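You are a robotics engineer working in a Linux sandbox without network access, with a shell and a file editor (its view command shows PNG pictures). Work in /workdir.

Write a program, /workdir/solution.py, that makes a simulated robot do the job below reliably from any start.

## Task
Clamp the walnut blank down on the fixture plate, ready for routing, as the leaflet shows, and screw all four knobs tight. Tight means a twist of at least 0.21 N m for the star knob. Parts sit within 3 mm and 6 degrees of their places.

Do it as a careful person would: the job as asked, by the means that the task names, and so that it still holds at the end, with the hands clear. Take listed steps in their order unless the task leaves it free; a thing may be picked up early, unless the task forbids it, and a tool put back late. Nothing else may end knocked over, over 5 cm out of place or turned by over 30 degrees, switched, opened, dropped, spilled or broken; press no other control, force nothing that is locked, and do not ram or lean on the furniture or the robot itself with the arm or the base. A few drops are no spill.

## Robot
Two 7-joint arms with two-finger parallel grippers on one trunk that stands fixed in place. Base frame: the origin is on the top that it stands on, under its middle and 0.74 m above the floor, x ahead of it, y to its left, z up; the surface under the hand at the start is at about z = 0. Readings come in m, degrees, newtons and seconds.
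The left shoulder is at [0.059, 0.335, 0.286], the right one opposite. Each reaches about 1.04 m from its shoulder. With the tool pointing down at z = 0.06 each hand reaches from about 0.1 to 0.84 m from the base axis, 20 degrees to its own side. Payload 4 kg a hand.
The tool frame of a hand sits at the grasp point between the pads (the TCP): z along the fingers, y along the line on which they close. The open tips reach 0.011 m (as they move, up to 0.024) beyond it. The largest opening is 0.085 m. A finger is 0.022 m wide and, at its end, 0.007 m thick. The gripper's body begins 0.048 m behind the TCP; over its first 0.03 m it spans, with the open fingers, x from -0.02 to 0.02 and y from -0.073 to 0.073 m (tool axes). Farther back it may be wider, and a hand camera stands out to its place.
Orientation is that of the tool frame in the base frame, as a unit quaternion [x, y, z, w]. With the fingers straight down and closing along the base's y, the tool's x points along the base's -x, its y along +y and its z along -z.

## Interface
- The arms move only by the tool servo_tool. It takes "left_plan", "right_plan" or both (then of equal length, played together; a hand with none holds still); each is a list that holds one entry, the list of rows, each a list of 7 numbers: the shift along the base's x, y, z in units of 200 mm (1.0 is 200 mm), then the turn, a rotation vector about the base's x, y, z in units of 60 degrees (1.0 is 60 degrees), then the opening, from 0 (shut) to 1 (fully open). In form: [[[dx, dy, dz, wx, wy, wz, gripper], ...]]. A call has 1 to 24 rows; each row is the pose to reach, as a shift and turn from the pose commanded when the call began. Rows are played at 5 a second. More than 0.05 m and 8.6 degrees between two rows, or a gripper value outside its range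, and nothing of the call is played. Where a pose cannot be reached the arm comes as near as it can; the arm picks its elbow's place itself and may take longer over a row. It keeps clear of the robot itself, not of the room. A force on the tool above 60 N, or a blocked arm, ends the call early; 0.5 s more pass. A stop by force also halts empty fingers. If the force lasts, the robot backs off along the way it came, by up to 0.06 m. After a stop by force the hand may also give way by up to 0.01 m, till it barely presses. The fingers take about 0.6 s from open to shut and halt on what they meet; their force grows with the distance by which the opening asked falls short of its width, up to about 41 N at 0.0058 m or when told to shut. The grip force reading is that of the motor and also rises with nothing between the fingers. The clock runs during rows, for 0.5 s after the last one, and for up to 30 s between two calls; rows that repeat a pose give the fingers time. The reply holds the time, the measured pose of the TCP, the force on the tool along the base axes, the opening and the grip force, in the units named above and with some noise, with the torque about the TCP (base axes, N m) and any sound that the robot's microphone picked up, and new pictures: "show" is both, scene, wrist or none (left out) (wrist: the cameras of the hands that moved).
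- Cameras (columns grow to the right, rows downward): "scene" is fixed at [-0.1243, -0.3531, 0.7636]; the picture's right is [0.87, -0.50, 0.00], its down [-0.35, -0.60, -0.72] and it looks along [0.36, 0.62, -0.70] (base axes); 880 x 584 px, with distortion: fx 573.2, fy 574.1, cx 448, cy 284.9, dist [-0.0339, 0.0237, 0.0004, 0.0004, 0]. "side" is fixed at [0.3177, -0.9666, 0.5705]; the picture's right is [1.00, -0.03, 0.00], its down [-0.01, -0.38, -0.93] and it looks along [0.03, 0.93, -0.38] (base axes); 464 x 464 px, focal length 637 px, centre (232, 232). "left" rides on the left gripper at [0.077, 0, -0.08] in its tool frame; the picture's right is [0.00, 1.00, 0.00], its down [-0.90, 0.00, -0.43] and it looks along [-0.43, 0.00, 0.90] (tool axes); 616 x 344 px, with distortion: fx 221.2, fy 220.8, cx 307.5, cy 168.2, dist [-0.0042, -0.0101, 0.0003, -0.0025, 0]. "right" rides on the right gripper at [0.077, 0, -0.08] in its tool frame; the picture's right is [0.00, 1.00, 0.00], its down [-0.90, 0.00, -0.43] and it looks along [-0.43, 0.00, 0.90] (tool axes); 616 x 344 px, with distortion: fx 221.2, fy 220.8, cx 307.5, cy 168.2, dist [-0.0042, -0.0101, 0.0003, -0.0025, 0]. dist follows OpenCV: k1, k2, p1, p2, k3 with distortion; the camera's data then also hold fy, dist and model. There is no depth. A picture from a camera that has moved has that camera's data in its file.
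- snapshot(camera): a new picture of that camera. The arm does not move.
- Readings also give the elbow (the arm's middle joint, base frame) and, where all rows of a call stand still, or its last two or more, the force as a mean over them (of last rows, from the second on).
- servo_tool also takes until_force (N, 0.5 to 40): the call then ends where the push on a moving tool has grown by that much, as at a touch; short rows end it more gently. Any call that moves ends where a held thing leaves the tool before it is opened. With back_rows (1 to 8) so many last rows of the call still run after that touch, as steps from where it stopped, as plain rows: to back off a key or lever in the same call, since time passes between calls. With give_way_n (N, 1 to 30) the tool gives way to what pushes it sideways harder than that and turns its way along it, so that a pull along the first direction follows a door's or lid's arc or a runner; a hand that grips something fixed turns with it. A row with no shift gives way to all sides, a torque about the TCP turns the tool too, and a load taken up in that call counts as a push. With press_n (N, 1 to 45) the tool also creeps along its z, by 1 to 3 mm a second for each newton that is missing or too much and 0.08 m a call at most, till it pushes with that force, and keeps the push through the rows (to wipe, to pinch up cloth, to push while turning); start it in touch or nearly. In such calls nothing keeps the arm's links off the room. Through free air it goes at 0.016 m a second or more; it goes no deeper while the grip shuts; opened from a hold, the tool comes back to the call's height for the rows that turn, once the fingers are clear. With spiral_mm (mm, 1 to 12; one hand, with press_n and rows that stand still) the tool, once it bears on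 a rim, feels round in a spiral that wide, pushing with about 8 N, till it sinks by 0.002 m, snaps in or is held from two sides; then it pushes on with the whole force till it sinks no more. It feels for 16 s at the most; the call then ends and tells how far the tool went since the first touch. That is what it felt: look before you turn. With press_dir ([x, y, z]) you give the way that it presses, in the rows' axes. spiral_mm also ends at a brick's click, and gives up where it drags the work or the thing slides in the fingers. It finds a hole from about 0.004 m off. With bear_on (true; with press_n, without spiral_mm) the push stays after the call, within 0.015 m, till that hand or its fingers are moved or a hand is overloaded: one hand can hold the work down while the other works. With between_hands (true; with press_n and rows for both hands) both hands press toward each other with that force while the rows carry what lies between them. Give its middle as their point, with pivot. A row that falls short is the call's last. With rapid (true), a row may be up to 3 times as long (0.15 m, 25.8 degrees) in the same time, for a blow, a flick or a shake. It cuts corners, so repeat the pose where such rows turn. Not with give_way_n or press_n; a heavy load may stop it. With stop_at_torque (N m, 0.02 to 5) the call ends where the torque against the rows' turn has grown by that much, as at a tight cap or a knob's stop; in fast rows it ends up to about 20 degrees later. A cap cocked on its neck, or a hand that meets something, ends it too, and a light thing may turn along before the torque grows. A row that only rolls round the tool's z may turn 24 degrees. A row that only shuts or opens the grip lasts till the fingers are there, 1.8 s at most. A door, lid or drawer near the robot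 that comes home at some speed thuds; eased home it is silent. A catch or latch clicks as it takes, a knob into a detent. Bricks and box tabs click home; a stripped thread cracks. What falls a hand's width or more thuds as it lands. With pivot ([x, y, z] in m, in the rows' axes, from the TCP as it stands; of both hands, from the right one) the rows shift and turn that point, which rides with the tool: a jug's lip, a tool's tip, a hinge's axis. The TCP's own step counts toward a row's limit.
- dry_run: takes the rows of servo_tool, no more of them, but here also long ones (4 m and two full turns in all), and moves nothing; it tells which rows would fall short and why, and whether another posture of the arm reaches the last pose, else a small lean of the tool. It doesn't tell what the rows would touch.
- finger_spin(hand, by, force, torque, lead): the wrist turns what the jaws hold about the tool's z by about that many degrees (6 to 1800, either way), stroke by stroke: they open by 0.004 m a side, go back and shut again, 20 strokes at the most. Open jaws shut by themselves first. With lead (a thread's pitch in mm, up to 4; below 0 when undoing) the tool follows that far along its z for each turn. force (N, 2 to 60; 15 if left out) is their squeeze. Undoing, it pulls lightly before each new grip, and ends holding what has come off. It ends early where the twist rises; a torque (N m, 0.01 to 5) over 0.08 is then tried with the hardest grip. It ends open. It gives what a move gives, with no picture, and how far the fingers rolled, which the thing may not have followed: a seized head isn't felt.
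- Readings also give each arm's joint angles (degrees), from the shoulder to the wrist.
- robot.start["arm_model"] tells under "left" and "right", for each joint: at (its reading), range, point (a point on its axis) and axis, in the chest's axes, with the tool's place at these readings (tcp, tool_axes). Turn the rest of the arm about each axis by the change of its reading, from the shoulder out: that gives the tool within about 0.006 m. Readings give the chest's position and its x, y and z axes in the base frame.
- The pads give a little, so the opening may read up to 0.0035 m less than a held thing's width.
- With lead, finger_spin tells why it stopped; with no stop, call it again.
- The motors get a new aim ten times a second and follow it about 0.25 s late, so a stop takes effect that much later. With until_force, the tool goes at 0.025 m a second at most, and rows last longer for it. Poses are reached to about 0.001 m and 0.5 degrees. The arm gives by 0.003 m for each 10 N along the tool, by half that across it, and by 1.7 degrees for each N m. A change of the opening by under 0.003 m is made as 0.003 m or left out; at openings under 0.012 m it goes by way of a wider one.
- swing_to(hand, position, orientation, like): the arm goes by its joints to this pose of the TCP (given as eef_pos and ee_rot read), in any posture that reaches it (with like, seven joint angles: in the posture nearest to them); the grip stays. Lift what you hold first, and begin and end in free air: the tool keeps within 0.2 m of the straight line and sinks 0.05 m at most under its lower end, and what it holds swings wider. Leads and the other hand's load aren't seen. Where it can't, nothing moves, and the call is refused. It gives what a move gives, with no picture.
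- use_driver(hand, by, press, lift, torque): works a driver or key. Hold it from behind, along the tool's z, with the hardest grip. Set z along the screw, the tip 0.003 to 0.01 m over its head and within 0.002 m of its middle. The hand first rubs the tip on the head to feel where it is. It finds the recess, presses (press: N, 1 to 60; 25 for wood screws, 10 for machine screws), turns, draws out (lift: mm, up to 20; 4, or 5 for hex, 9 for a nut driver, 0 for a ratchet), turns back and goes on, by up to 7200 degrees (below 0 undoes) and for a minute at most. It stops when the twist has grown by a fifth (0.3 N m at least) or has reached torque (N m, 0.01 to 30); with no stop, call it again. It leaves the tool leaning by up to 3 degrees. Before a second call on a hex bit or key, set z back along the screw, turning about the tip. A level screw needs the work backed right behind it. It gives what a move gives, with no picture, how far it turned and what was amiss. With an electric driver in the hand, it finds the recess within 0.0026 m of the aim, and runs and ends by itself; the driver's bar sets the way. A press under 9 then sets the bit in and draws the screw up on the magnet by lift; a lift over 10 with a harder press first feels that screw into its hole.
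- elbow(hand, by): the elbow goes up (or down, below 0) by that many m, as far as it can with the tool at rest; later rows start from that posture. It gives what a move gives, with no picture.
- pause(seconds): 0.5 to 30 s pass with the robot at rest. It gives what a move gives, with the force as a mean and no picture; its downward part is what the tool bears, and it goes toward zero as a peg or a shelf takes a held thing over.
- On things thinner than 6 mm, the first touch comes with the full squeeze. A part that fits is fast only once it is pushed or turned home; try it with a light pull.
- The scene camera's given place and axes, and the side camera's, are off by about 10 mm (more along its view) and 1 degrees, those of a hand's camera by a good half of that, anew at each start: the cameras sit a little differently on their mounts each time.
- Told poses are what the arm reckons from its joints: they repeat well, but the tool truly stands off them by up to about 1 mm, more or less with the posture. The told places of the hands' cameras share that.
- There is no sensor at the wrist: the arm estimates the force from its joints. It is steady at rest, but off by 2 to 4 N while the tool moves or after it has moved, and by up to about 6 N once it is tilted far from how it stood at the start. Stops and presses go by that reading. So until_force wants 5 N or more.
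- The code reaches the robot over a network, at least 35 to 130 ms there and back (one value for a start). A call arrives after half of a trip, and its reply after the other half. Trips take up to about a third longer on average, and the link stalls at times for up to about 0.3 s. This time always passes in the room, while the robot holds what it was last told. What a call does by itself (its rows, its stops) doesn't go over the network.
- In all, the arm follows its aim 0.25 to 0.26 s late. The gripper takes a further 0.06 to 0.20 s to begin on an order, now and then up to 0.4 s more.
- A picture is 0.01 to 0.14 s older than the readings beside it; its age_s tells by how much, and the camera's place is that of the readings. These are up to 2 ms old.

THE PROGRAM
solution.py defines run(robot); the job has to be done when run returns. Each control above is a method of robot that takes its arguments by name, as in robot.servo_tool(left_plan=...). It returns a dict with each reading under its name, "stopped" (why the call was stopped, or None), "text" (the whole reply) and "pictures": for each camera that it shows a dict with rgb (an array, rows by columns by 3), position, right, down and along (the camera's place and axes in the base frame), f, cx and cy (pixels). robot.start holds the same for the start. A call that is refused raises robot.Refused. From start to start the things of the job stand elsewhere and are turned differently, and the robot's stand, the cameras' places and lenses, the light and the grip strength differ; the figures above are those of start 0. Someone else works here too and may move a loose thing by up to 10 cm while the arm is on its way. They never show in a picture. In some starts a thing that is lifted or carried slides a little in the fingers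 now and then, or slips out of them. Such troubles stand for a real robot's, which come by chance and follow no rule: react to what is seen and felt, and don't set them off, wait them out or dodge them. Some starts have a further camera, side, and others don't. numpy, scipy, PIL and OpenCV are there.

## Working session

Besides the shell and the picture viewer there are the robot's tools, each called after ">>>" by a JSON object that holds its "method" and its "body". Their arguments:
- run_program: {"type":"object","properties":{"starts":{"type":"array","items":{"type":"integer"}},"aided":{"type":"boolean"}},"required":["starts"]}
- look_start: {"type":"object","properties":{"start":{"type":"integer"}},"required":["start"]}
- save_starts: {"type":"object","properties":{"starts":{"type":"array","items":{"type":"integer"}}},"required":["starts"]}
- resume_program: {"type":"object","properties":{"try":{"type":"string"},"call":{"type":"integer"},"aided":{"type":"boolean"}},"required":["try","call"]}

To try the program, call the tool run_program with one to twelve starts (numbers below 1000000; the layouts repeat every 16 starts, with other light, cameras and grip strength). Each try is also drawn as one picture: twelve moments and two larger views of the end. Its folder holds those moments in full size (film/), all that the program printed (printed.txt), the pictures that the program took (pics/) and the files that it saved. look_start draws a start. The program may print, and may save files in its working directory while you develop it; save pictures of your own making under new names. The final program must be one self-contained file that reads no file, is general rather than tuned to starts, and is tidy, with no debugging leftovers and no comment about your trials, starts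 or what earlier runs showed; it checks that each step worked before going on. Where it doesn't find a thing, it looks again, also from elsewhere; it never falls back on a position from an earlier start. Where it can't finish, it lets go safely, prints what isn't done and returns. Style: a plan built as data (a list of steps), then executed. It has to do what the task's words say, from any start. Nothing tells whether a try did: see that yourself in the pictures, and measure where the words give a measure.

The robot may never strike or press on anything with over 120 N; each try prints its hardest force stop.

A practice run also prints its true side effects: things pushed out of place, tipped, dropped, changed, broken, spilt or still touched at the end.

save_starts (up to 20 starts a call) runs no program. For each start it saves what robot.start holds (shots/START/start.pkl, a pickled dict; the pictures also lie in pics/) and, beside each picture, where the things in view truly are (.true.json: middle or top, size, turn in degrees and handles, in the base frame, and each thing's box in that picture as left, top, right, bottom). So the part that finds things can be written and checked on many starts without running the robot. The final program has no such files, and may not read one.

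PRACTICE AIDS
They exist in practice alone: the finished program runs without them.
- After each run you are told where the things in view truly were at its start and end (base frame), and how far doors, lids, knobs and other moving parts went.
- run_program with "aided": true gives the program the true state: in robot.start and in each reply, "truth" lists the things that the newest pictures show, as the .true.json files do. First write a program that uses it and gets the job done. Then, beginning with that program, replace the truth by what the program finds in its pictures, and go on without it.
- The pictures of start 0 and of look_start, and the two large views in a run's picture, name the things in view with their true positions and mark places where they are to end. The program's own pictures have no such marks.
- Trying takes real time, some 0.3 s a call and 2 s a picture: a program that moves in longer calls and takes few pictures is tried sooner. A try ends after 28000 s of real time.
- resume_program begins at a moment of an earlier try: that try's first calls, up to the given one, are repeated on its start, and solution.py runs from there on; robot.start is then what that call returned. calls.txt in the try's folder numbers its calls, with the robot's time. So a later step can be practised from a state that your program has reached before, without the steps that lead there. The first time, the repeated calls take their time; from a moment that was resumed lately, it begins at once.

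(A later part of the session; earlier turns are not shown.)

```bash
cd /workdir && cat src/d_find.py
```

```text
# ---------------------------------------------------------------- finding things

class Grid:
    """Level cells over the bench: rows run along x and columns along y."""

    def __init__(self, pitch, low=(-0.14, -0.85), high=(0.86, 1.2)):
        self.pitch, self.low = pitch, np.array(low)
        self.shape = tuple(np.ceil((np.array(high) - low) / pitch).astype(int))

    def points(self, height):
        cells = np.moveaxis(np.indices(self.shape), 0, -1)
        return np.concatenate([self.place(cells), np.full(self.shape + (1,), height)], -1)

    def place(self, cells):
        return self.low + (np.asarray(cells) + 0.5) * self.pitch

    def cells(self, points):
        cells = np.clip((points[..., :2] - self.low) / self.pitch, 0, np.array(self.shape) - 1).astype(int)
        return cells[..., 0], cells[..., 1]


def find_plate(views):
    """The plate's pose, found by the dark pattern of its pockets and holes, or None."""
    grid, found = Grid(3 * MM), []
    pattern = Grid(3 * MM, (-0.105, -0.105), (0.105, 0.105)).points(0)
    for view in views:
        pixels, inside = view.project(grid.points(PLATE_TOP * MM))
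        shade = np.log(view.image.sum(2) + 30)
        dents = np.clip(cv2.morphologyEx(sample(shade, pixels), cv2.MORPH_BLACKHAT, np.ones((11, 11))), 0, 0.35) * inside
        dents += 0.03 * (np.indices(grid.shape).sum(0) % 2)  # a faint chequer keeps blank areas from matching
        matches = []
        for yaw in np.arange(-90, 90, 6) * DEG:
            x, y = np.abs(pattern @ turn(UP * yaw) / MM).transpose(2, 0, 1)[:2]
            dark = (np.abs(x - POCKET_X) < 10.6) & (np.abs(y - STUD_Y) < 20.6) | (np.hypot(x, y - PIN_Y) < 6.2)
            match = cv2.matchTemplate(dents.astype(np.float32), dark.astype(np.float32), cv2.TM_CCOEFF_NORMED)
            cell = np.unravel_index(np.argmax(match), match.shape)
            matches.append((match[cell], flat_pose(*grid.place(np.add(cell, (len(dark) - 1) / 2)), yaw=yaw)))
        match, start = max(matches, key=lambda item: item[0])
        if match > 0.35:
            seen = sight_plate(view, start, 0.006, np.arange(-4, 5, 2) * DEG)
            sight = seen.pose[:3, 3] - view.camera[:3, 3]
            found.append((seen.support * seen.visible, shifted(seen.pose, -sight * seen.pose[2, 3] / sight[2])))
    score, plate = max(found, key=lambda item: item[0], default=(0, None))
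    return level(plate) if score > 0.55 else None


@functools.lru_cache(maxsize=32)
def tints(view):
    """Redness, blueness and brightness (logarithms) of each pixel against those of the bench's wood."""
    red, green, blue = np.log(view.image + 8).transpose(2, 0, 1)
    red, blue = red - green, blue - green
    warmth = red - blue
    wood = (warmth >= min(0.6 * np.percentile(warmth, 85), warmth.max())) & ~view.covered(view.fingers, 3)
    wood &= green > np.median(green[wood]) - 0.5
    small = [cv2.resize(a, None, fx=1 / 8, fy=1 / 8, interpolation=cv2.INTER_AREA)
             for a in (wood * green, wood.astype(np.float32))]
    light, weight = (cv2.GaussianBlur(a, (0, 0), 3) for a in small)
    light = cv2.resize((light + 0.02 * np.median(green[wood])) / (weight + 0.02), tuple(view.size))
    return red - np.median(red[wood]), blue - np.median(blue[wood]), green - light


def ramp(values, low, high):
    return np.clip((values - low) / (high - low), 0, 1).astype(np.float32)


@functools.lru_cache(maxsize=32)
def colour_map(view, kind):
    """How well each pixel's colour suits that kind of thing, from 0 to 1."""
    red, blue, light = tints(view)
    grey = blue - red
    if kind == "strap":
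        return ramp(grey, 0.85, 1.25)
    if kind == "knob":
        return ramp(grey, 0.25, 0.42) * ramp(grey, 1.1, 0.9) * ramp(light, 0.1, -0.2) * ramp(red + blue, -0.12, -0.03)
    if kind == "holder":
        return ramp(red + blue, -0.04, -0.14) * ramp(red, -0.22, -0.32) * ramp(grey, 1.2, 1.0)
    if kind == "blank":
        return ramp(red + blue, 0.04, 0.13) * ramp(grey, 0.3, 0.15) * ramp(light, 0.05, -0.1)
    width = 0.1 * view.focal[0] / view.camera[2, 3]
    small = cv2.resize(view.rgb[..., 2], None, fx=15 / width, fy=15 / width, interpolation=cv2.INTER_AREA)
    around = cv2.resize(cv2.medianBlur(small, 15), tuple(view.size)).astype(np.float32)
    paler = ramp(np.log((view.image[..., 2] + 8) / (around + 8)), 0.08, 0.28)
    return paler * ramp(grey, 0.02, 0.16) * ramp(grey, 0.75, 0.55) if kind == "block" else paler * ramp(grey, 0.3, 0.45)


def mosaic(views, maps, grid, height, blockers=()):
    """The mean of the views' maps over the cells of a level, and how many views see each cell."""
    points, total, count = grid.points(height), 0.0, 0.0
    for view, values in zip(views, maps):
        pixels, inside = view.project(points)
        hidden = view.covered(view.robot + list(blockers), 1).astype(np.float32)
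        seen = inside & (sample(hidden, pixels) < 0.5)
        total, count = total + seen * sample(values, pixels), count + seen
    return (total / np.maximum(count, 1)).astype(np.float32), count


def peaks(values, apart, least, most):
    """Up to most cells of the highest values above least, at least apart cells from each other."""
    values, found = values.copy(), []
    while len(found) < most and values.max() > least:
        found.append(np.unravel_index(np.argmax(values), values.shape))
        cv2.circle(values, (int(found[-1][1]), int(found[-1][0])), round(apart), -1.0, -1)
    return found


@dataclass(eq=False)
class Thing:
    kind: str
    pose: np.ndarray
    score: float = 1.0

    @property
    def shape(self):
        return SHAPES[self.kind]

    @property
    def middle(self):
        return carry(self.pose, self.shape.middle)

    def solids(self):
        return self.shape.at(self.pose)

    def looks(self):
        """The shape by which pictures show it, and that shape's pose."""
        if self.kind != "pin" or abs(self.pose[2, 2]) < 0.9:
            return self.shape, self.pose
        return SHAPES["pin top"], self.pose if self.pose[2, 2] > 0 else self.pose @ SYMMETRIES["pin"][-1]

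    def appear_at(self, frame):
        """Move it so that the shape by which pictures show it stands at frame."""
        self.pose = frame @ inverse(self.looks()[1]) @ self.pose

    def overlaps(self, solids):
        """Whether it reaches well into one of the solids."""
        points = carry(self.pose, self.shape.middle + np.vstack([k * (self.shape.points[::4] - self.shape.middle)
                                                                 for k in (0.2, 0.6)]))
        return any(np.mean(solid.distance(points) < 0) > 0.1 for solid in solids)


def inner_colour(thing, views, blockers=()):
    """How well the pixels inside the thing's outline suit its colour."""
    shape, values = thing.shape, []
    for view in views:
        points = carry(thing.pose, shape.middle + 0.7 * (shape.points[::3] - shape.middle))
        points = points[view.sees(points, blockers) & (points[:, 2] >= thing.middle[2])]
        if len(points):
            values.extend(sample(colour_map(view, thing.kind), view.project(points)[0][None])[0])
    return float(np.mean(values)) if values else 0.0


def best_views(views, middle, radius, blockers=(), most=4):
    """The views that show the place most fully, nearly and squarely, the best first."""
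    ring = middle + circle(0.7 * radius / MM, 0, count=12)
    ranks = [view.sees(ring, blockers).mean() ** 3 * unit(view.camera[:3, 3] - middle)[2]
             / np.linalg.norm(view.camera[:3, 3] - middle) for view in views]
    return [views[k] for k in np.argsort(ranks)[::-1][:most] if ranks[k] > 0.2 * max(ranks)]


# For each kind: the radius of its patch of colour, the reach of the search round it, and the turns to try.
LOOKS = {"strap": (0.014, 0.018, np.arange(0, 360, 10)), "knob": (0.012, 0.009, np.arange(0, 60, 12)),
         "blank": (0.05, 0.03, np.arange(0, 180, 6)), "holder": (0.022, 0.021, np.arange(0, 180, 8)),
         "block": (0.012, 0.012, np.arange(0, 180, 12))}


def find_things(kind, views, likely, blockers=(), most=8):
    """Things of that kind which stand upright on the bench, the best first. likely weighs places from 0 to 1."""
    shape, grid, (radius, within, yaws) = SHAPES[kind], Grid(3 * MM), LOOKS[kind]
    height = 0.85 * shape.corners[:, 2].max()
    colour, _ = mosaic(views, [colour_map(view, kind) for view in views], grid, height, blockers)
    colour *= likely(grid.points(height)) > 0
    heat = cv2.GaussianBlur(colour, (0, 0), 0.6 * radius / grid.pitch)
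    heat -= 0.7 * cv2.GaussianBlur(colour, (0, 0), 2.5 * radius / grid.pitch)
    found = []
    for cell in peaks(heat * likely(grid.points(height)), (shape.radius + 0.006) / grid.pitch, 0.1, most):
        start = flat_pose(*(grid.place(cell) - shape.middle[:2]))
        good = best_views(views, carry(start, shape.middle), shape.radius, blockers)
        if good:
            for tried in (yaws, np.array([-4, 0, 4])):
                _, start = search(shape, start, good[0], within, tried * DEG, colour_map(good[0], kind))
            found.append(judge(kind, start, good, blockers))
            found[-1].score *= float(likely(found[-1].middle))
    return sorted(found, key=lambda thing: -thing.score)


def judge(kind, start, views, blockers=()):
    """The thing fitted to the views, scored by its edges and its colour. A strap is tried both ways round."""
    shape, middle = SHAPES[kind], carry(start, SHAPES[kind].middle)
    starts = [start] + [pose(middle, turn(UP * np.pi)) @ shifted(start, -middle)] * (kind == "strap")
    seen = max((fit(shape, start, views, LYING, None, blockers, (3, 2, 1.5, 1.5)) for start in starts),
               key=lambda seen: seen.support)
    thing = Thing(kind, seen.pose)
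    thing.score = seen.support * min(1.0, 0.3 + inner_colour(thing, views, blockers)) * min(1.0, 0.4 + seen.visible)
    return thing
```

```bash
cd /workdir && cat src/e_room.py src/f_arms.py src/g_grasps.py
```

```text
# ---------------------------------------------------------------- the surroundings

def wood_map(view):
    """How much each pixel looks like the bare bench, from 0 to 1. Glare counts as bench."""
    red, blue, light = tints(view)
    yellow = cv2.morphologyEx(blue, cv2.MORPH_BLACKHAT, np.ones((9, 9)))
    wood = ramp(blue - red, 0.42, 0.28) * ramp(np.abs(red + blue), 0.32, 0.22) * ramp(light, -1.3, -0.9)
    glare = ramp(view.image[..., 0], 235, 250) * ramp(view.image[..., 1] - view.image[..., 2], 15, 30)
    return np.maximum(wood, glare) * ramp(yellow, 0.35, 0.2)


def find_walls(views, plate, blockers=()):
    """The x of the wall behind the bench and the y of the one to its left: there the wood gives way to grey."""
    grid = Grid(5 * MM)
    greys = [np.clip(tints(view)[1] - tints(view)[0], -0.3, 0.6) for view in views]
    grey, seen = mosaic(views, greys, grid, 0.0, blockers)
    offsets = grid.points(0)[..., :2] - plate[:2, 3]
    useful = (seen > 0) & (grid.points(0)[..., 0] > 0) & (offsets[..., 1] > -0.45)
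    walls = []
    for axis in (0, 1):
        shade, known, offset = (np.moveaxis(a, axis, 0) for a in (grey, useful, offsets[..., axis]))
        both = known[4:] & known[:-4]
        rise = np.sum(np.clip(shade[4:] - shade[:-4], -0.3, 0.3) * both, 1) / (both.sum(1) + 20)
        rise = np.convolve(rise * (offset[2:-2, 0] > 0.15), np.ones(3) / 3, "same")
        last = np.flatnonzero(known.sum(1) > 20).max(initial=0)
        walls.append(plate[axis, 3] + offset[np.argmax(rise) + 2 if rise.max() > 0.08 else last, 0])
    return np.array(walls)


def find_leaflet(views, plate):
    """The pose of the leaflet that stands by the plate, found by its footprint, or None."""
    grid = Grid(5 * MM)
    bare, seen = mosaic(views, [wood_map(view) for view in views], grid, 0.0)
    signed = ((1 - 2 * bare) * (seen > 0)).astype(np.float32)
    pattern, matches = Grid(5 * MM, (-0.2675, -0.2675), (0.2675, 0.2675)).points(0), []
    near = np.linalg.norm(grid.points(0) - plate[:3, 3], axis=2) < 0.3
    for yaw in np.arange(-30, 31, 2) * DEG:
        x, y = (pattern @ turn(UP * yaw) / MM).transpose(2, 0, 1)[:2]
        y, foot = np.abs(y), (0 < x) & (x < 25)
        sheet, front = foot & (y < 211), (-25 < x) & (x < 0) & (y < 211)
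        rim, beside = sheet & (y > 181), foot & (211 < y) & (y < 241)
        kernel = sheet / sheet.sum() - front / front.sum() + 0.5 * (rim / rim.sum() - beside / beside.sum())
        match = cv2.filter2D(signed, -1, kernel.astype(np.float32) / 3) * near
        cell = np.unravel_index(np.argmax(match), match.shape)
        matches.append((match[cell], flat_pose(*grid.place(cell), yaw=yaw)))
    match, start = max(matches, key=lambda item: item[0])
    if match < 0.35:
        return None
    return fit(SHAPES["leaflet"], start, views, spread(8, 8, 1, 0.2, 0.2, 1.5), start, reaches=(5, 3, 2)).pose


class Clutter:
    """Whatever else stands on the bench: the space that hides the wood in two views and shows it in none."""

    LEVELS = np.arange(0.008, 0.2, 0.012)

    def __init__(self):
        self.grid = Grid(6 * MM)
        self.votes = np.zeros((len(self.LEVELS),) + self.grid.shape + (2,), np.float32)

    def add(self, view, known, walls):
        pixels = np.moveaxis(np.indices(view.rgb.shape[:2])[::-1], 0, -1)
        ground = view.on_level(pixels, 0.0).reshape(pixels.shape[:2] + (3,))
        on_bench = (ground[..., 0] > -0.03) & np.all(ground[..., :2] < walls - 0.015, 2)
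        wood, telling = wood_map(view), ~view.covered(view.robot, 5)
        clear = cv2.erode(((wood > 0.6) & telling).astype(np.uint8), np.ones((3, 3)))
        blocked = (wood < 0.4) & telling & on_bench & ~view.covered(known, 4)
        verdict = np.dstack([clear, cv2.dilate(blocked.astype(np.uint8), np.ones((3, 3)))]).astype(np.float32)
        for votes, height in zip(self.votes, self.LEVELS):
            pixels, inside = view.project(self.grid.points(height))
            votes += sample(verdict, pixels, cv2.INTER_NEAREST) * inside[..., None]

    def heights(self, grid):
        filled = (self.votes[..., 0] == 0) & (self.votes[..., 1] >= 2)
        tops = np.where(filled, self.LEVELS[:, None, None] + 0.01, -1.0).max(0).astype(np.float32)
        tops = np.maximum(np.minimum(tops, 0.03), cv2.morphologyEx(tops, cv2.MORPH_OPEN, np.ones((3, 3))))
        return tops[self.grid.cells(grid.points(0))]


class Space:
    """Height maps of what a hand must keep clear of, widened by several margins."""

    GRID = Grid(2 * MM)
    MARGINS = (0, 2, 6, 12, 20)                 # millimetres round the known solids
    CLUTTER_MARGINS = (4, 16)
    PENALTIES = (np.inf, 8, 3, 1.5, 0.7, 25, 3)  # for coming within each of these margins
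    SILL_HEIGHT, SILL_DEPTH = 0.26, 0.055

    def __init__(self, solids, clutter, walls):
        self.walls = walls
        tops = np.full(self.GRID.shape, -1.0, np.float32)
        for solid in solids:
            (x0, x1), (y0, y1) = self.GRID.cells(np.array([solid.corners.min(0) - 0.002, solid.corners.max(0) + 0.002]))
            cells = np.moveaxis(np.mgrid[x0:x1 + 1, y0:y1 + 1], 0, -1)
            starts = np.concatenate([self.GRID.place(cells), np.zeros(cells.shape[:2] + (1,))], -1)
            enter, leave = solid.crossing(starts, UP, 0.5 * MM)
            tops[x0:x1 + 1, y0:y1 + 1] = np.maximum(tops[x0:x1 + 1, y0:y1 + 1], np.where(enter < leave, leave, -1.0))
        layers = [(tops, margin) for margin in self.MARGINS] + [(clutter, margin) for margin in self.CLUTTER_MARGINS]
        self.tops = np.dstack([cv2.dilate(top, cv2.getStructuringElement(cv2.MORPH_ELLIPSE, (margin + 1,) * 2))
                               for top, margin in layers])

    def to_walls(self, points):
        back = self.walls[0] - self.SILL_DEPTH * (points[..., 2] > self.SILL_HEIGHT)
        return np.minimum(back - points[..., 0], self.walls[1] - points[..., 1])

    def overlaps(self, tools, points, lift=0.0):
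        """For each tool pose that carries the points: their depth in each map, least height and distance to a wall."""
        depths, lows, walls = [], [], []
        for some in np.array_split(tools, 1 + len(tools) // 200):
            world = (points @ some[:, :3, :3].transpose(0, 2, 1) + some[:, None, :3, 3]).astype(np.float32)
            depths.append((self.tops[self.GRID.cells(world)] - world[..., 2:]).max(1))
            lows.append(world[..., 2].min(1))
            walls.append(self.to_walls(world + UP * lift).min(1))
        return np.concatenate(depths), np.concatenate(lows), np.concatenate(walls)

    def cost(self, tools, points):
        depths, lows, walls = self.overlaps(np.reshape(tools, (-1, 4, 4)), points, lift=0.13)
        cost = np.where(depths > -0.3 * MM, self.PENALTIES, 0).sum(1) + 6 * ramp(walls, 0.025, 0.0)
        beside_a_column = depths[:, 2] > 0.12
        return np.where((lows > 1.2 * MM) & (walls > 0.004) & ~beside_a_column, cost, np.inf)


# ---------------------------------------------------------------- the arms

class Arms:
    """Readings, pictures and moves of the two arms."""

    def __init__(self, robot):
        self.robot, self.reading = robot, robot.start
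        chest = np.array(robot.start["chest position"])
        self.chains = {hand: Chain(robot.start["arm_model"][hand], chest) for hand in HANDS}
        self.mounts = {hand: np.zeros(6) for hand in HANDS}
        self.opening = dict.fromkeys(HANDS, OPEN)
        self.held = None    # the gap of the fingers while they carry a part

    def tool(self, hand):
        return pose(self.reading[f"{hand}_eef_pos"], Rotation.from_quat(self.reading[f"{hand}_ee_rot"]).as_matrix())

    def joints(self, hand):
        return np.radians(self.reading[f"{hand}_joint angles"])

    def gap(self, hand):
        return float(np.clip(self.reading[f"{hand}_finger_gap"], 0, OPEN))

    def call(self, control, **arguments):
        try:
            self.reading = getattr(self.robot, control)(**arguments)
        except self.robot.Refused as refusal:
            raise Trouble(f"{control} was refused: {refusal}") from None
        trace(self, control, arguments)  # DEV
        return self.reading["stopped"]

    def view(self, hand):
        """The hand's picture in the latest reply."""
        solids = []
        for side in HANDS:
            links = self.chains[side].links(self.joints(side))[0]
            solids += [rod(links[k], links[k + 1], ARM_RADIUS) for k in range(3 if side == hand else 4)]
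            if side != hand:
                solids += [solid.at(self.tool(side)) for solid in finger_solids(OPEN) + [PALM] + HOUSINGS[:4]]
        picture = self.reading["pictures"].get(hand) or self.robot.snapshot(camera=hand)["pictures"][hand]
        return View(picture, hand, self.tool(hand), self.gap(hand), self.mounts, solids)

    def rows(self, hand, tools, base):
        rows = [[*(tool[:3, 3] - base[:3, 3]) / 0.2, *turn_vector(tool[:3, :3] @ base[:3, :3].T) / (60 * DEG),
                 self.opening[hand] / OPEN] for tool in tools]
        return {f"{hand}_plan": [np.array(rows).tolist()]}

    def can_reach(self, hand, tool):
        trace(self, "dry_run", self.rows(hand, [tool], self.tool(hand)))  # DEV
        return "fall short" not in self.robot.dry_run(**self.rows(hand, [tool], self.tool(hand)))["text"]

    def settle(self, hand, tool):
        """Work off what is left between the tool's reading and the pose."""
        for _ in range(3):
            if np.linalg.norm((self.tool(hand) - tool)[:2, 3]) > 0.35 * MM:
                self.play(hand, [tool] * 2)
                note("    settle", (self.tool(hand) - tool)[:3, 3] * 1000)  # DEV

    def play(self, hand, tools, look=False, **options):
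        """Play one row for each tool pose. Returns why the arm stopped early, or None."""
        tools, base = list(tools), self.tool(hand)
        while tools:
            some, tools = tools[:22], tools[22:]
            stopped = self.call("servo_tool", show="wrist" if look and not tools else "none",
                                **self.rows(hand, some, base), **options)
            if self.held and self.gap(hand) < self.held - 6 * MM:
                self.held = None
                raise Trouble("the part slipped out of the fingers")
            if "out of reach" in self.reading["text"]:
                raise OutOfReach(f"the {hand} arm fell short")
            if stopped:
                return stopped
            base = some[-1]
        return None

    def move(self, hand, path, stride=0.04, rest=0, **options):
        """Follow the path in rows of at most stride, and stand still for rest rows at its end."""
        tools = spaced([self.tool(hand)] + list(path), stride, 7.8 * DEG)
        return self.play(hand, tools + tools[-1:] * rest, **options)

    def travel(self, hand, path, stride=0.04, **options):
        """Follow the path through free air."""
        if self.move(hand, path, stride, **options):
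            raise Trouble(f"the {hand} arm was stopped: {self.reading['stopped']}")

    def look(self, hand, path=(), stride=0.04):
        """Follow the path through free air and take a picture at its end."""
        self.travel(hand, list(path) or [self.tool(hand)], stride, rest=1, look=True)
        return self.view(hand)

    def set_opening(self, hand, opening, look=False):
        self.opening[hand] = min(opening, OPEN)
        self.play(hand, [self.tool(hand)] * 2, look)

    def upright(self, hand):
        """The joint angles that give the tool's present pose with the elbow upright."""
        return self.chains[hand].solve(self.tool(hand))[0][0]

    def swing(self, hand, tool):
        """Go to the pose by the joints, into the posture with the elbow upright."""
        joints = self.chains[hand].solve(tool)[0][0]
        if self.call("swing_to", hand=hand, position=tool[:3, 3].tolist(), like=np.degrees(joints).tolist(),
                     orientation=Rotation.from_matrix(tool[:3, :3]).as_quat().tolist()):
            raise Trouble(f"the {hand} arm was stopped: {self.reading['stopped']}")


def spaced(path, stride, swivel):
    """Poses along the path, after its first, at even steps of at most stride and swivel."""
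    steps = [(b[:3, 3] - a[:3, 3], turn_vector(b[:3, :3] @ a[:3, :3].T)) for a, b in zip(path, path[1:])]
    marks = np.cumsum([0] + [max(np.linalg.norm(shift) / stride, np.linalg.norm(spin) / swivel, 1e-9)
                             for shift, spin in steps])
    poses = []
    for mark in np.linspace(0, marks[-1], int(marks[-1]) + 2)[1:]:
        k = min(np.searchsorted(marks, mark), len(steps)) - 1
        share = (mark - marks[k]) / (marks[k + 1] - marks[k])
        poses.append(pose(path[k][:3, 3] + share * steps[k][0], turn(share * steps[k][1]) @ path[k][:3, :3]))
    return poses


# ---------------------------------------------------------------- grasps, rests and places

def surface_points(solid, spacing, grow):
    """Points on the faces of a body of the hand that can meet something, moved outward by grow."""
    hull, points = ConvexHull(solid.corners), []
    for triangle, plane in zip(solid.corners[hull.simplices], hull.equations):
        if plane[2] > -0.5:
            count = int(np.linalg.norm(triangle - np.roll(triangle, 1, 0), axis=1).max() / spacing) + 1
            weights = [(i, j, count - i - j) for i in range(count + 1) for j in range(count + 1 - i)]
            points.append(np.array(weights) / count @ triangle + grow * plane[:3])
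    points = np.vstack(points)
    points = points[np.unique((points / spacing).round(), axis=0, return_index=True)[1]]
    return np.vstack([points, solid.corners + grow * unit(solid.corners - solid.middle)])


@functools.lru_cache(maxsize=None)
def hand_points(*gaps):
    """Points on the hand in the tool's frame, with the fingers at each of the gaps (whole millimetres)."""
    points = [surface_points(solid, 16 * MM, 4 * MM) for solid in [PALM] + HOUSINGS]
    for gap in gaps:
        for k, solid in enumerate(finger_solids(gap * MM)):
            points.append(surface_points(solid, 5.5 * MM, 0) if k % 4 == 0 else surface_points(solid, 11 * MM, 2 * MM))
    return np.vstack(points)


X, Y = np.eye(3)[:2]


def turns(count):
    return [flat_pose(0, 0, 0, 2 * np.pi * k / count) for k in range(count)]


def overturned(frames, height):
    return frames + [frame @ pose((0, 0, height * MM), turn(X * np.pi)) for frame in frames]


# The turns after which a part looks the same.
SYMMETRIES = {"pin": overturned(turns(16), 50), "blank": overturned(turns(2), BLANK_HEIGHT), "block": turns(2),
              "strap": turns(1), "knob": turns(6)}


def resting(kind, tipped):
    """The part's pose when it rests on a level top with its middle over the origin, tipped by a turn in degrees."""
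    rotation = turn(np.array(tipped) * DEG)
    middle = rotation @ SHAPES[kind].middle
    return pose((-middle[0], -middle[1], -(SHAPES[kind].corners @ rotation[2]).min()), rotation)


RESTS = {kind: [resting(kind, tipped) for tipped in [(0, 0, 0)] + others] for kind, others in {
    "pin": [(0, 90, 0)], "blank": [], "block": [(90, 0, 0), (0, 90, 0), (180, 0, 0)],
    "strap": [(180, 0, 0), (90, 0, 0), (-90, 0, 0)], "knob": [(180, 0, 0), (90, 0, 0)]}.items()}


@dataclass(eq=False)
class Grasp:
    tool: np.ndarray    # the tool's pose in the part's frame
    width: float
    cost: float
    square: bool        # the fingers come straight down the middle of the upright part


# For each kind, in millimetres: closing direction, width, two corners of the gripped face, how far the
# tips go past the point that the pads centre on, and such points with their costs.
PINCHES = {
    "pin": [(Y, 12, (-1, 0, 0), (1, 0, 50), 10, {(0, 0, 40): 0})],
    "blank": [(Y, 56, (-70, 0, 0), (70, 0, 19), 5.5, {(x, 0, 9.5): abs(x) / 10 for x in (0, 20, -20, 45, -45)})],
    "block": [(X, 40, (0, -10, 2), (0, 10, 33), 6, {(0, y, 20): abs(y) / 2 for y in (0, 7, -7)}),
              (Y, 20, (-20, 0, 0), (20, 0, 26), 5, {(x, 0, 17): 1 + abs(x) / 4 for x in (0, 10, -10)})],
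    "strap": [(side * Y, 24, (-44, 0, 0), (22, 0, 12), 3.5, {(-2, 0, 6): 0, (10, 0, 6): 2, (-16, 0, 6): 1, (-30, 0, 6): 3})
              for side in (1, -1)]
             + [(side * X, 75, (-6.5, -12, 0), (-6.5, 12, 4), 2.4, {(-6.5, y, 4): 6 + abs(y) / 4 for y in (0, 5, -5, 9, -9)})
                for side in (1, -1)],
    "knob": [(Y, 30, (-9, 0, 13), (9, 0, 25), 8, {(x, 0, 19): abs(x) / 2 for x in (0, 6, -6)})],
}


@functools.lru_cache(maxsize=None)
def grasps_of(kind):
    """Grasps from all round each closing line, costed by how little of the face the pads cover."""
    grasps = []
    for closing, width, low, high, deepest, centres in PINCHES[kind]:
        face = np.array(list(itertools.product(*(np.linspace(a, b, int(2 * (b - a)) + 1) for a, b in zip(low, high)))))
        whole = None
        for (centre, cost), angle in itertools.product(centres.items(), range(0, 360, 15)):
            along = turn(closing * angle * DEG) @ -UP
            axes = np.c_[np.cross(closing, along), closing, along]
            x, _, z = ((face - centre) @ axes).T
            depths = set()
            for rest in RESTS[kind] + [RESTS[kind][0] @ symmetry for symmetry in SYMMETRIES[kind][-1:]]:
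                sideways, askew, down = -rest[2, :3] @ axes
                if down > 0.6 and abs(askew) < 0.1:
                    limit = (carry(rest, np.array(centre) * MM)[2] / MM - 11 * abs(sideways) - 1.6) / down
                    depths |= {round(min(limit, deepest) - less, 1) for less in (0, 3, 6)}
            for depth in sorted(depths, reverse=True):
                covered = np.sum((np.abs(x) <= 11) & (z <= depth) & (z > depth - 30))
                whole = whole or covered
                if covered > 0.2 * whole and z.min() > depth - 62:
                    origin = np.array(centre) * MM + along * (depth * MM - tip_reach(width * MM))
                    shallow = 9 * max(1 - covered / whole, 0) ** 2 + 0.2 * (deepest - depth)
                    grasps.append(Grasp(pose(origin, axes), width * MM, cost + shallow, angle == 0 and cost == 0))
    return grasps


@dataclass(eq=False)
class Slot:
    kind: str
    pose: np.ndarray    # in the plate's frame
    entry: float        # how far above its seat the part first meets something
    thing: object = None


def slots():
    def at(kind, x, y, z, degrees, entry):
        return Slot(kind, flat_pose(x * MM, y * MM, z * MM, degrees * DEG), entry * MM)

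    clamp_level = PLATE_TOP + BLANK_HEIGHT
    knob_level = clamp_level + STRAP_HEIGHT
    return ([at("pin", 0, j * PIN_Y, PLATE_TOP - PIN_DEPTH, 0, PIN_DEPTH) for j in (1, -1)]
            + [at("blank", 0, 0, PLATE_TOP, 90, 50 - PIN_DEPTH)]
            + [at("block", i * POCKET_X, j * STUD_Y, PLATE_TOP - POCKET_DEPTH, 90, POCKET_DEPTH) for i, j in CORNERS]
            + [at("strap", i * STUD_X, j * STUD_Y, clamp_level, 90 + 90 * i, STUD_TOP - clamp_level) for i, j in CORNERS]
            + [at("knob", i * STUD_X, j * STUD_Y, knob_level, 0, STUD_TOP - knob_level) for i, j in CORNERS])
```

```bash
cd /workdir && cat src/h_planner.py src/i_bench.py
```

```text
# ---------------------------------------------------------------- planning

HOVER = 0.065


def arm_spheres(chain, joints):
    """Centres and radii of spheres that cover an arm and its hand, for rows of joint angles."""
    links, shares = chain.links(joints), np.linspace(0, 1, 7)[1:, None]
    centres = [links[:, None, k] + shares * (links[:, None, k + 1] - links[:, None, k]) for k in range(4)]
    return np.concatenate(centres, 1), np.r_[np.full(23, ARM_RADIUS), 0.115]


@dataclass
class Hold:
    """One way for a hand to hold a part where it rests or is to rest."""
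    hand: str
    grasp: Grasp
    symmetry: np.ndarray
    opening: float

    def tool(self, part):
        return part @ self.symmetry @ self.grasp.tool


@dataclass
class Move:
    thing: Thing
    take: Hold
    leave: Hold
    goal: object        # a Slot, or a pose on the bench
    cost: float


class Planner:
    """Chooses grasps, vantage points and paths that the arms can reach without touching anything."""

    def __init__(self, arms, bench, cameras):
        self.arms, self.bench, self.cameras = arms, bench, cameras
        self.parks, self.avoided = {}, []

    def avoid(self, hand, tool, penalty=8):
        """Make tool poses like this one dearer from now on."""
        self.avoided.append((hand, tool, penalty))

    def other_arm(self, hand):
        other = HANDS[hand == "left"]
        chain = self.arms.chains[other]
        joints = chain.solve(self.parks[other])[0] if other in self.parks else self.arms.joints(other)
        centres, radii = arm_spheres(chain, joints)
        return centres[0], radii

    def posture_cost(self, hand, tools, space):
        """Joint angles for the tool poses, and a cost that grows near joint limits, walls and the other arm."""
        chain = self.arms.chains[hand]
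        joints, room = chain.solve(tools)
        centres, radii = arm_spheres(chain, joints)
        others, other_radii = self.other_arm(hand)
        apart = np.linalg.norm(centres[:, :, None] - others, axis=3) - other_radii - radii[:, None]
        apart = np.minimum(apart[:, :-1].min((1, 2)), apart[:, -1, 12:].min(1))
        to_walls = (space.to_walls(centres[:, :18]) - ARM_RADIUS).min(1)
        cost = 4 * ramp(room, 20 * DEG, 0) + 5 * ramp(apart, 0.05, 0.0) + 0.3 * np.abs(joints[:, 6])
        return joints, np.where((room > 2 * DEG) & (apart > 0) & (to_walls > 0.005), cost, np.inf)

    def hold_costs(self, hand, kind, poses, space, symmetries, grasps):
        """For each pose of the part and each grasp: the least cost, and a function that gives that Hold."""
        tools = np.array(poses)[:, None, None] @ np.array(symmetries) @ np.array([g.tool for g in grasps])[:, None]
        costs, openings = np.full(tools.shape[:3], np.inf), np.zeros(tools.shape[:3])
        lean = np.arccos(np.clip(-tools[..., 2, 2], -1, 1))
        widths = np.broadcast_to(np.array([g.width for g in grasps])[:, None], costs.shape)
        lowest = tools[..., 2, 3] + tip_reach(widths) * tools[..., 2, 2] - 0.011 * np.abs(tools[..., 2, 0])
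        askew = np.abs(tools[..., 2, 1])
        for width in np.unique(widths):
            chosen = np.flatnonzero((widths == width) & (lean < 52 * DEG) & (lowest > 1.2 * MM) & (askew < 0.5))
            if not len(chosen):
                continue
            some = tools.reshape(-1, 4, 4)[chosen]
            above = some + pose(UP * HOVER) - np.eye(4)
            cost = np.maximum(*(self.posture_cost(hand, t, space)[1] for t in (some, above))) + 5 * lean.flat[chosen]
            for side, tool, penalty in self.avoided:
                near = np.linalg.norm(some[:, :2, 3] - tool[:2, 3], axis=1) < 0.015
                cost += penalty * (side == hand) * near * (np.sum(some[:, :3, :3] * tool[:3, :3], (1, 2)) > 2.9)
            chosen, some, cost = (a[np.isfinite(cost)] for a in (chosen, some, cost))
            for play, extra in ((5, 0), (2.5, 2)) if len(chosen) else ():
                opening = min(width + 2 * play * MM, OPEN)
                total = cost + extra + space.cost(some, hand_points(round(width / MM), round(opening / MM)))
                better = total < costs.flat[chosen]
                costs.flat[chosen[better]], openings.flat[chosen[better]] = total[better], opening

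        def hold(p, g):
            s = np.argmin(costs[p, g])
            return Hold(hand, grasps[g], symmetries[s], openings[p, g, s])

        return costs.min(2) + [g.cost / 2 for g in grasps], hold

    def next_move(self, kind, active):
        """The best next move for a part of that kind: to a free slot, or else to a better place on the bench."""
        bench, grasps = self.bench, grasps_of(kind)
        free = [slot for slot in bench.slots if slot.kind == kind and slot.thing is None]
        space, seats, takes, moves = bench.space(), {}, {}, []
        for hand in HANDS:
            poses = [bench.plates[hand] @ slot.pose for slot in free]
            costs, hold = self.hold_costs(hand, kind, poses, space, turns(24) if kind == "knob" else SYMMETRIES[kind], grasps)
            seats[hand] = np.where([g.square or kind != "knob" for g in grasps], costs, np.inf), hold
        for thing in bench.loose(kind):
            around = bench.space(thing)
            for hand in HANDS:
                costs, hold = self.hold_costs(hand, kind, [thing.pose], around, SYMMETRIES[kind], grasps)
                takes[thing, hand] = costs + 2 * (hand != active), hold
                total = takes[thing, hand][0] + seats[hand][0]
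                s, g = np.unravel_index(np.argmin(total), total.shape)
                moves.append(Move(thing, hold(0, g), seats[hand][1](s, g), free[s], total[s, g]))
        if min(move.cost for move in moves) > 42:
            moves += self.detours(kind, takes, seats, space)
        best = min(moves, key=lambda move: move.cost)
        if not np.isfinite(best.cost):
            raise Trouble(f"no hand can bring a {kind} to its place")
        return best

    def detours(self, kind, takes, seats, space):
        """Moves that set a part down on a free spot, from where one or two more bring it to a slot."""
        poses = self.free_poses(kind, space)
        if not poses:
            return []
        stops = {hand: self.hold_costs(hand, kind, poses, space, SYMMETRIES[kind], grasps_of(kind)) for hand in HANDS}
        onward = np.min([(stops[hand][0] + seats[hand][0].min(0)).min(1) for hand in HANDS], 0)
        further = [(stops[hand][0] + (stops[hand][0] + onward[:, None]).min(0)).min(1) for hand in HANDS]
        onward, moves = np.minimum(onward, np.min(further, 0) + 12), []
        for (thing, hand), (costs, hold) in takes.items():
            total = costs + stops[hand][0] + onward[:, None] + 12
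            p, g = np.unravel_index(np.argmin(total), total.shape)
            moves.append(Move(thing, hold(0, g), stops[hand][1](p, g), poses[p], total[p, g]))
        return moves

    def resting_place(self, load):
        """A hold and a free pose on the bench for the part as it is now held."""
        kind, hold, space = load.thing.kind, load.hold, self.bench.space(load.thing)
        poses = self.free_poses(kind, space)
        if poses:
            costs, hold_at = self.hold_costs(hold.hand, kind, poses, space, SYMMETRIES[kind], [hold.grasp])
            if np.isfinite(costs.min()):
                return hold_at(np.argmin(costs), 0), poses[np.argmin(costs)]
        raise Trouble(f"there is no free place for the {kind}")

    def free_poses(self, kind, space):
        """Ways for a part to rest on the roomiest spots of bench within easy reach of either hand or of both."""
        grid, radius = space.GRID, SHAPES[kind].radius
        points = grid.points(0)
        empty = (space.tops.max(2) < 0) & (points[..., 0] > 0.03) & (space.to_walls(points) > 0.08)
        room = cv2.distanceTransform(empty.astype(np.uint8), cv2.DIST_L2, 3) * grid.pitch
        ease = [ramp(np.abs(np.linalg.norm(points[..., :2] - self.arms.chains[hand].shoulder[:2], axis=2) - 0.46), 0.24, 0.12)
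                for hand in HANDS]
        near = ramp(np.linalg.norm(points - self.bench.plate[:3, 3], axis=2), 1.5, 0.2)
        spots = []
        for reach in (np.minimum(*ease), *ease):
            value = np.minimum(room, radius + 0.04) * reach * near * (room > radius - 0.005)
            cell = np.unravel_index(np.argmax(value), value.shape)
            if value[cell] > 0 and all(np.linalg.norm(grid.place(cell) - spot) > 0.05 for spot in spots):
                spots.append(grid.place(cell))
        yaws = turns(8) if kind == "strap" else turns(12)[:6]
        return [flat_pose(*spot) @ yaw @ rest for spot in spots for rest in RESTS[kind] for yaw in yaws]

    def choose_parks(self):
        """For each hand the pose farthest out to its own side that is clear."""
        space, self.parks, parks = self.bench.space(), {}, {}
        for hand, side in zip(HANDS, (1, -1)):
            foot = self.arms.chains[hand].shoulder[:2]
            tools = np.array([pose((*foot + 0.28 * np.array([np.cos(bearing), np.sin(bearing)]), 0.33),
                                   pointing_down(bearing + np.pi)) for bearing in side * np.arange(0, 71, 10) * DEG])
            clear = space.overlaps(tools, hand_points(85))[2] > 0.03
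            parks[hand] = tools[np.flatnonzero(clear).max(initial=0)]
        self.parks = parks

    def vantage(self, hand, spot, distance, earlier=()):
        """A tool pose from which the hand's camera sees the spot, turned otherwise than the earlier ones, and its cost."""
        space, mount, tools, costs = self.bench.space(), self.cameras[hand], [], []
        for yaw, tilt, aside in itertools.product(range(0, 360, 15), (0, 12, 25, 40, 55), (0, -0.4, 0.4)):
            axes = pointing_down(yaw * DEG, tilt * DEG)
            sight = axes @ mount[:3, :3] @ unit(np.array([aside, -0.12, 1]))
            tools.append(pose(spot - distance * sight - axes @ mount[:3, 3], axes))
            alike = sum(np.exp(4 * (np.sum(axes * tool[:3, :3]) - 3) / 2) for tool in earlier)
            costs.append(14 * (1 + sight[2]) + abs(aside) + 0.02 * tilt + 14 * alike)
        tools = np.array(tools)
        joints, posture = self.posture_cost(hand, tools, space)
        costs = costs + posture + 0.8 * np.abs(joints - self.arms.joints(hand)).max(1)
        costs += 3 * space.cost(tools, np.vstack([hand_points(85), hand_points(85) + UP * 0.03]))
        return tools[np.argmin(costs)], costs.min()

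    def moving_points(self, hand, load):
        """Points on the hand and its load, in the tool's frame."""
        gap = self.arms.gap(hand)
        points = hand_points(*sorted({round(gap / MM), round(max(self.arms.opening[hand], gap) / MM)}))
        return np.vstack([points, load.points()]) if load else points

    def stood_off(self, tool):
        """The pose a little farther from the nearest of the robot's columns."""
        feet = [MAST[0]] + [chain.shoulder for chain in self.arms.chains.values()]
        away = min(((tool[:3, 3] - foot) * [1, 1, 0] for foot in feet), key=np.linalg.norm)
        return shifted(tool, 0.08 * unit(away))

    def rise_to_swing(self, hand, load=None):
        """How far the tool must rise before the arm can swing its elbow upright, or None where there is no room."""
        tools = self.arms.chains[hand].forward(np.linspace(self.arms.joints(hand), self.arms.upright(hand), 40))[0]
        depths, lows, walls = self.bench.space(load and load.thing).overlaps(tools, self.moving_points(hand, load), 0.1)
        rise = max(depths[:, [3, 6]].max(), -lows.min()) + 0.055
        return max(rise, 0.0) if rise < 0.15 and walls.min() > 0.01 else None

    def route(self, hand, goal, load=None):
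        """A path to the goal that goes up, over everything on the way, and down again."""
        arms, space, points = self.arms, self.bench.space(load and load.thing), self.moving_points(hand, load)
        chain, start = arms.chains[hand], arms.tool(hand)
        first, last, out, back = chain.solve([start, goal, self.stood_off(start), self.stood_off(goal)])[0]
        for joints, like in ((first, arms.joints(hand)), (out, first), (back, last)):
            joints[6] = like[6] + wrap(joints[6] - like[6])
        ways = [[first, last], [first, back, last], [first, out, last], [first, out, back, last]]
        for drawn_in in (np.radians([0, 10, 0, 105, 0, 65, 0]), np.radians([0, -3, 0, 118, 0, 65, 0])):
            ways.append([first] + [drawn_in + joints * [1, 0, 0, 0, 0, 0, 1] for joints in (first, last)] + [last])
        best = (np.inf, None)
        for way in ways:
            joints = np.vstack([np.linspace(a, b, 2 + int(np.abs(b - a).max() / (1.5 * DEG))) for a, b in zip(way, way[1:])])
            tools = chain.forward(joints)[0]
            tools[:, 2, 3] = np.linspace(start[2, 3], goal[2, 3], len(tools))
            tools[0], tools[-1] = start, goal
            depths, lows, _ = space.overlaps(tools, points)
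            along = np.r_[0, np.cumsum(np.linalg.norm(np.diff(tools[:, :2, 3], axis=0), axis=1))]
            close = np.abs(along - along[:, None]) < 0.04
            for layers, penalty in (([4, 6], 0), ([2, 5], 3), ([1], 10)):
                needed = tools[:, 2, 3] + np.maximum(np.maximum(depths[:, layers].max(1), 0.018 - lows) + 0.022, 0)
                if needed.max() > 0.45:
                    continue
                needed = np.maximum(tools[:, 2, 3], np.where(close & (needed > tools[:, 2, 3]), needed, 0).max(1))
                path = tools.copy()
                path[:, 2, 3] = np.minimum(np.maximum.accumulate(needed), np.maximum.accumulate(needed[::-1])[::-1])
                walls = space.overlaps(path, points)[2]
                posture = self.posture_cost(hand, path[2:-2:2], space)[1] if len(path) > 4 else np.zeros(1)
                cost = (penalty + posture.max() + 8 * ramp(walls.min(), min(0.03, walls[0], walls[-1]) - MM, -MM)
                        + 10 * path[:, 2, 3].max() + 0.02 * len(path))
                if walls.min() > min(0.003, walls[0] - MM) and cost < best[0]:
                    best = (cost, list(path) + [goal])
                if cost < np.inf:
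                    break
        if best[1] is None:
            self.avoid(hand, goal, 20)
            raise Trouble(f"the {hand} arm has no clear way")
        return best[1]


# ---------------------------------------------------------------- what stands where

COUNTS = {"pin": 2, "blank": 1, "block": 4, "strap": 4, "knob": 4}
SURE = 0.5
MOVED = 0.13        # how far from its place a part is looked for when someone has moved it


class Bench:
    """What the pictures have shown of the bench. feet holds the places of the arms' columns."""

    def __init__(self, feet):
        self.columns = [rod(np.array([x, y, 0]), np.array([x, y, 0.6]), ARM_RADIUS) for x, y in feet]
        self.plate, self.plates = None, {}
        self.leaflet = self.holder = self.walls = None
        self.things, self.slots, self.clutter = [], slots(), Clutter()
        self.lost = {}      # for each kind, where a part of it was last known to be

    def loose(self, kind=None):
        seated = [slot.thing for slot in self.slots]
        return [thing for thing in self.things if kind in (None, thing.kind) and thing not in seated]

    def missing(self, kind):
        return COUNTS[kind] - sum(thing.kind == kind for thing in self.things)

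    def forget(self, thing, where):
        self.things.remove(thing)
        self.lost[thing.kind] = where
        for slot in self.slots:
            if slot.thing is thing:
                slot.thing = None

    def solids(self, without=None, plate=True):
        things = [Thing("plate", self.plate)] * plate + [self.leaflet, self.holder] + self.things
        return [solid for thing in things if thing not in (None, without) for solid in thing.solids()]

    def space(self, without=None):
        return Space(self.solids(without) + TRUNK + self.columns, self.clutter.heights(Space.GRID), self.walls)

    def likely(self, points):
        """How likely a part is to lie at each point: on the bench near the plate, and not in the leaflet."""
        weight = ramp(np.linalg.norm(points - self.plate[:3, 3], axis=-1), 0.85, 0.55)
        weight = weight * np.all(points[..., :2] < self.walls, -1) * (points[..., 0] > -0.08)
        for solid in self.leaflet.solids() if self.leaflet else ():
            weight = weight * (solid.distance(points) > 0)
        return weight

    def likely_near(self, spot, reach):
        return lambda points: self.likely(points) * ramp(np.linalg.norm((points - spot)[..., :2], axis=-1), 1.3 * reach, reach)

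    def map_room(self, views):
        leaflet = find_leaflet(views, self.plate)
        if leaflet is not None:
            self.leaflet = Thing("leaflet", leaflet)
        self.walls = find_walls(views, self.plate, self.leaflet.solids() if self.leaflet else ())

    def find(self, kind, views):
        """Add the parts of that kind which the views show and which are not known yet."""
        if kind == "pin" and self.holder is None:
            found = find_things("holder", views, self.likely_near(self.plate[:3, 3], 0.45), self.solids())
            note("   seen holder", [(t.middle[:2] * 1000, round(t.score, 2)) for t in found[:3]])  # DEV
            if found and found[0].score > 0.4:
                self.holder = found[0]
                self.things += [Thing("pin", self.holder.pose @ flat_pose(side * HOLDER_PINS * MM, 0, HOLDER_FLOOR * MM))
                                for side in (1, -1)]
        elif kind != "pin":
            for thing in find_things(kind, views, self.likely, self.solids(), 6 + self.missing(kind)):
                note("   seen", kind, thing.middle[:2] * 1000, yaw_of(thing.pose), round(thing.score, 2))  # DEV
                if self.missing(kind) and thing.score > SURE and not thing.overlaps(self.solids()):
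                    self.things.append(thing)

    def sighted(self, thing, view):
        """A loose part as a close view shows it at or by its place, with its score."""
        (shape, start), blockers = thing.looks(), self.solids(thing)
        if shape is SHAPES["pin top"]:
            start = search(shape, start, view, 0.009, [0])[1]
            seen = fit(shape, start, [view], spread(3, 3, 0.3, 0.1, 0.1, 0.1), None, blockers, (2, 1.5, 1.5))
            return Thing("pin", seen.pose @ inverse(thing.looks()[1]) @ thing.pose, 1.5 * seen.support)
        yaws = np.arange(-24, 25, 8) if thing.kind == "knob" else np.arange(-9, 10, 3)
        start = search(shape, start, view, 0.007, yaws * DEG, colour_map(view, thing.kind))[1]
        return judge(thing.kind, start, [view], blockers)

    def refit(self, thing, view):
        """Fit a loose part to a close view. Returns whether it is still about where it was."""
        seen = self.sighted(thing, view)
        note("   refit", thing.kind, round(seen.score, 2), (seen.middle - thing.middle) * 1000, yaw_of(seen.pose) - yaw_of(thing.pose))  # DEV
        if seen.score < 0.68 and thing.kind != "pin":
            other = self.elsewhere(thing, view)
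            if other and other.score > seen.score + 0.08:
                return False
        if seen.score > 0.4:
            thing.pose = seen.pose
        return seen.score > 0.4

    def elsewhere(self, thing, view):
        """The part as the view shows it a little way from its place, or None."""
        others = self.solids(thing)
        found = find_things(thing.kind, [view], self.likely_near(thing.middle, MOVED), others, 3)
        return next((other for other in found if other.score > SURE and not other.overlaps(others)
                     and np.linalg.norm(other.middle - thing.middle) > 0.006), None)

    def follow_moves(self, view, target):
        """Note the new place of each part round the target that has been moved. Returns whether there is one."""
        moved = False
        for thing in self.loose():
            in_sight = view.sees(carry(thing.pose, thing.shape.corners) + UP * 0.002, self.solids(thing)).mean() > 0.7
            near = np.linalg.norm(thing.middle - target.middle) < MOVED + thing.shape.radius
            if thing is not target and thing.kind != "pin" and near and in_sight and self.sighted(thing, view).score < 0.35:
                other = self.elsewhere(thing, view)
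                note("   neighbour gone", thing.kind, thing.middle * 1000, other and other.middle * 1000)  # DEV
                if other:
                    thing.pose, moved = other.pose, True
        return moved

    def aim(self, slot, view, share):
        """The slot's pose as surveyed, shifted by a share of what a close view of the plate adds."""
        plate = self.plates[view.hand]
        goal = plate @ slot.pose
        seen = fit(SHAPES["plate"], plate, [view], spread(1.5, 1.5, 0.4, 0.1, 0.1, 0.2), goal, self.solids(plate=False), (3, 2, 1.5))
        note("   aim", seen.support, (seen.pose @ slot.pose - goal)[:3, 3] * 1000)  # DEV
        return shifted(goal, (seen.pose @ slot.pose - goal)[:3, 3] * [share, share, 0] * (seen.support > 0.5))

    def shows(self, thing, view):
        """Whether the view shows the part at its pose, and not standing higher."""
        (shape, frame), blockers = thing.looks(), self.solids(thing)
        if thing.kind == "knob":
            frame = search(shape, frame, view, 0.0, np.arange(0, 60, 10) * DEG)[1]
        lift = best_shift(shape, frame, view, UP, -0.002, 0.014, blockers)
        seen = fit(shape, frame, [view], spread(1.5, 1.5, 0.4, 0.3, 0.3, 2), None, blockers, (3, 2, 1.5))
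        note("   shows", thing.kind, seen.support, seen.visible, lift * 1000, difference(frame, seen.pose) * [1e3, 1e3, 1e3, 57, 57, 57])  # DEV
        return lift < 3 * MM and seen.support > 0.35 and flat_distance(frame, seen.pose) < 3.5 * MM
```

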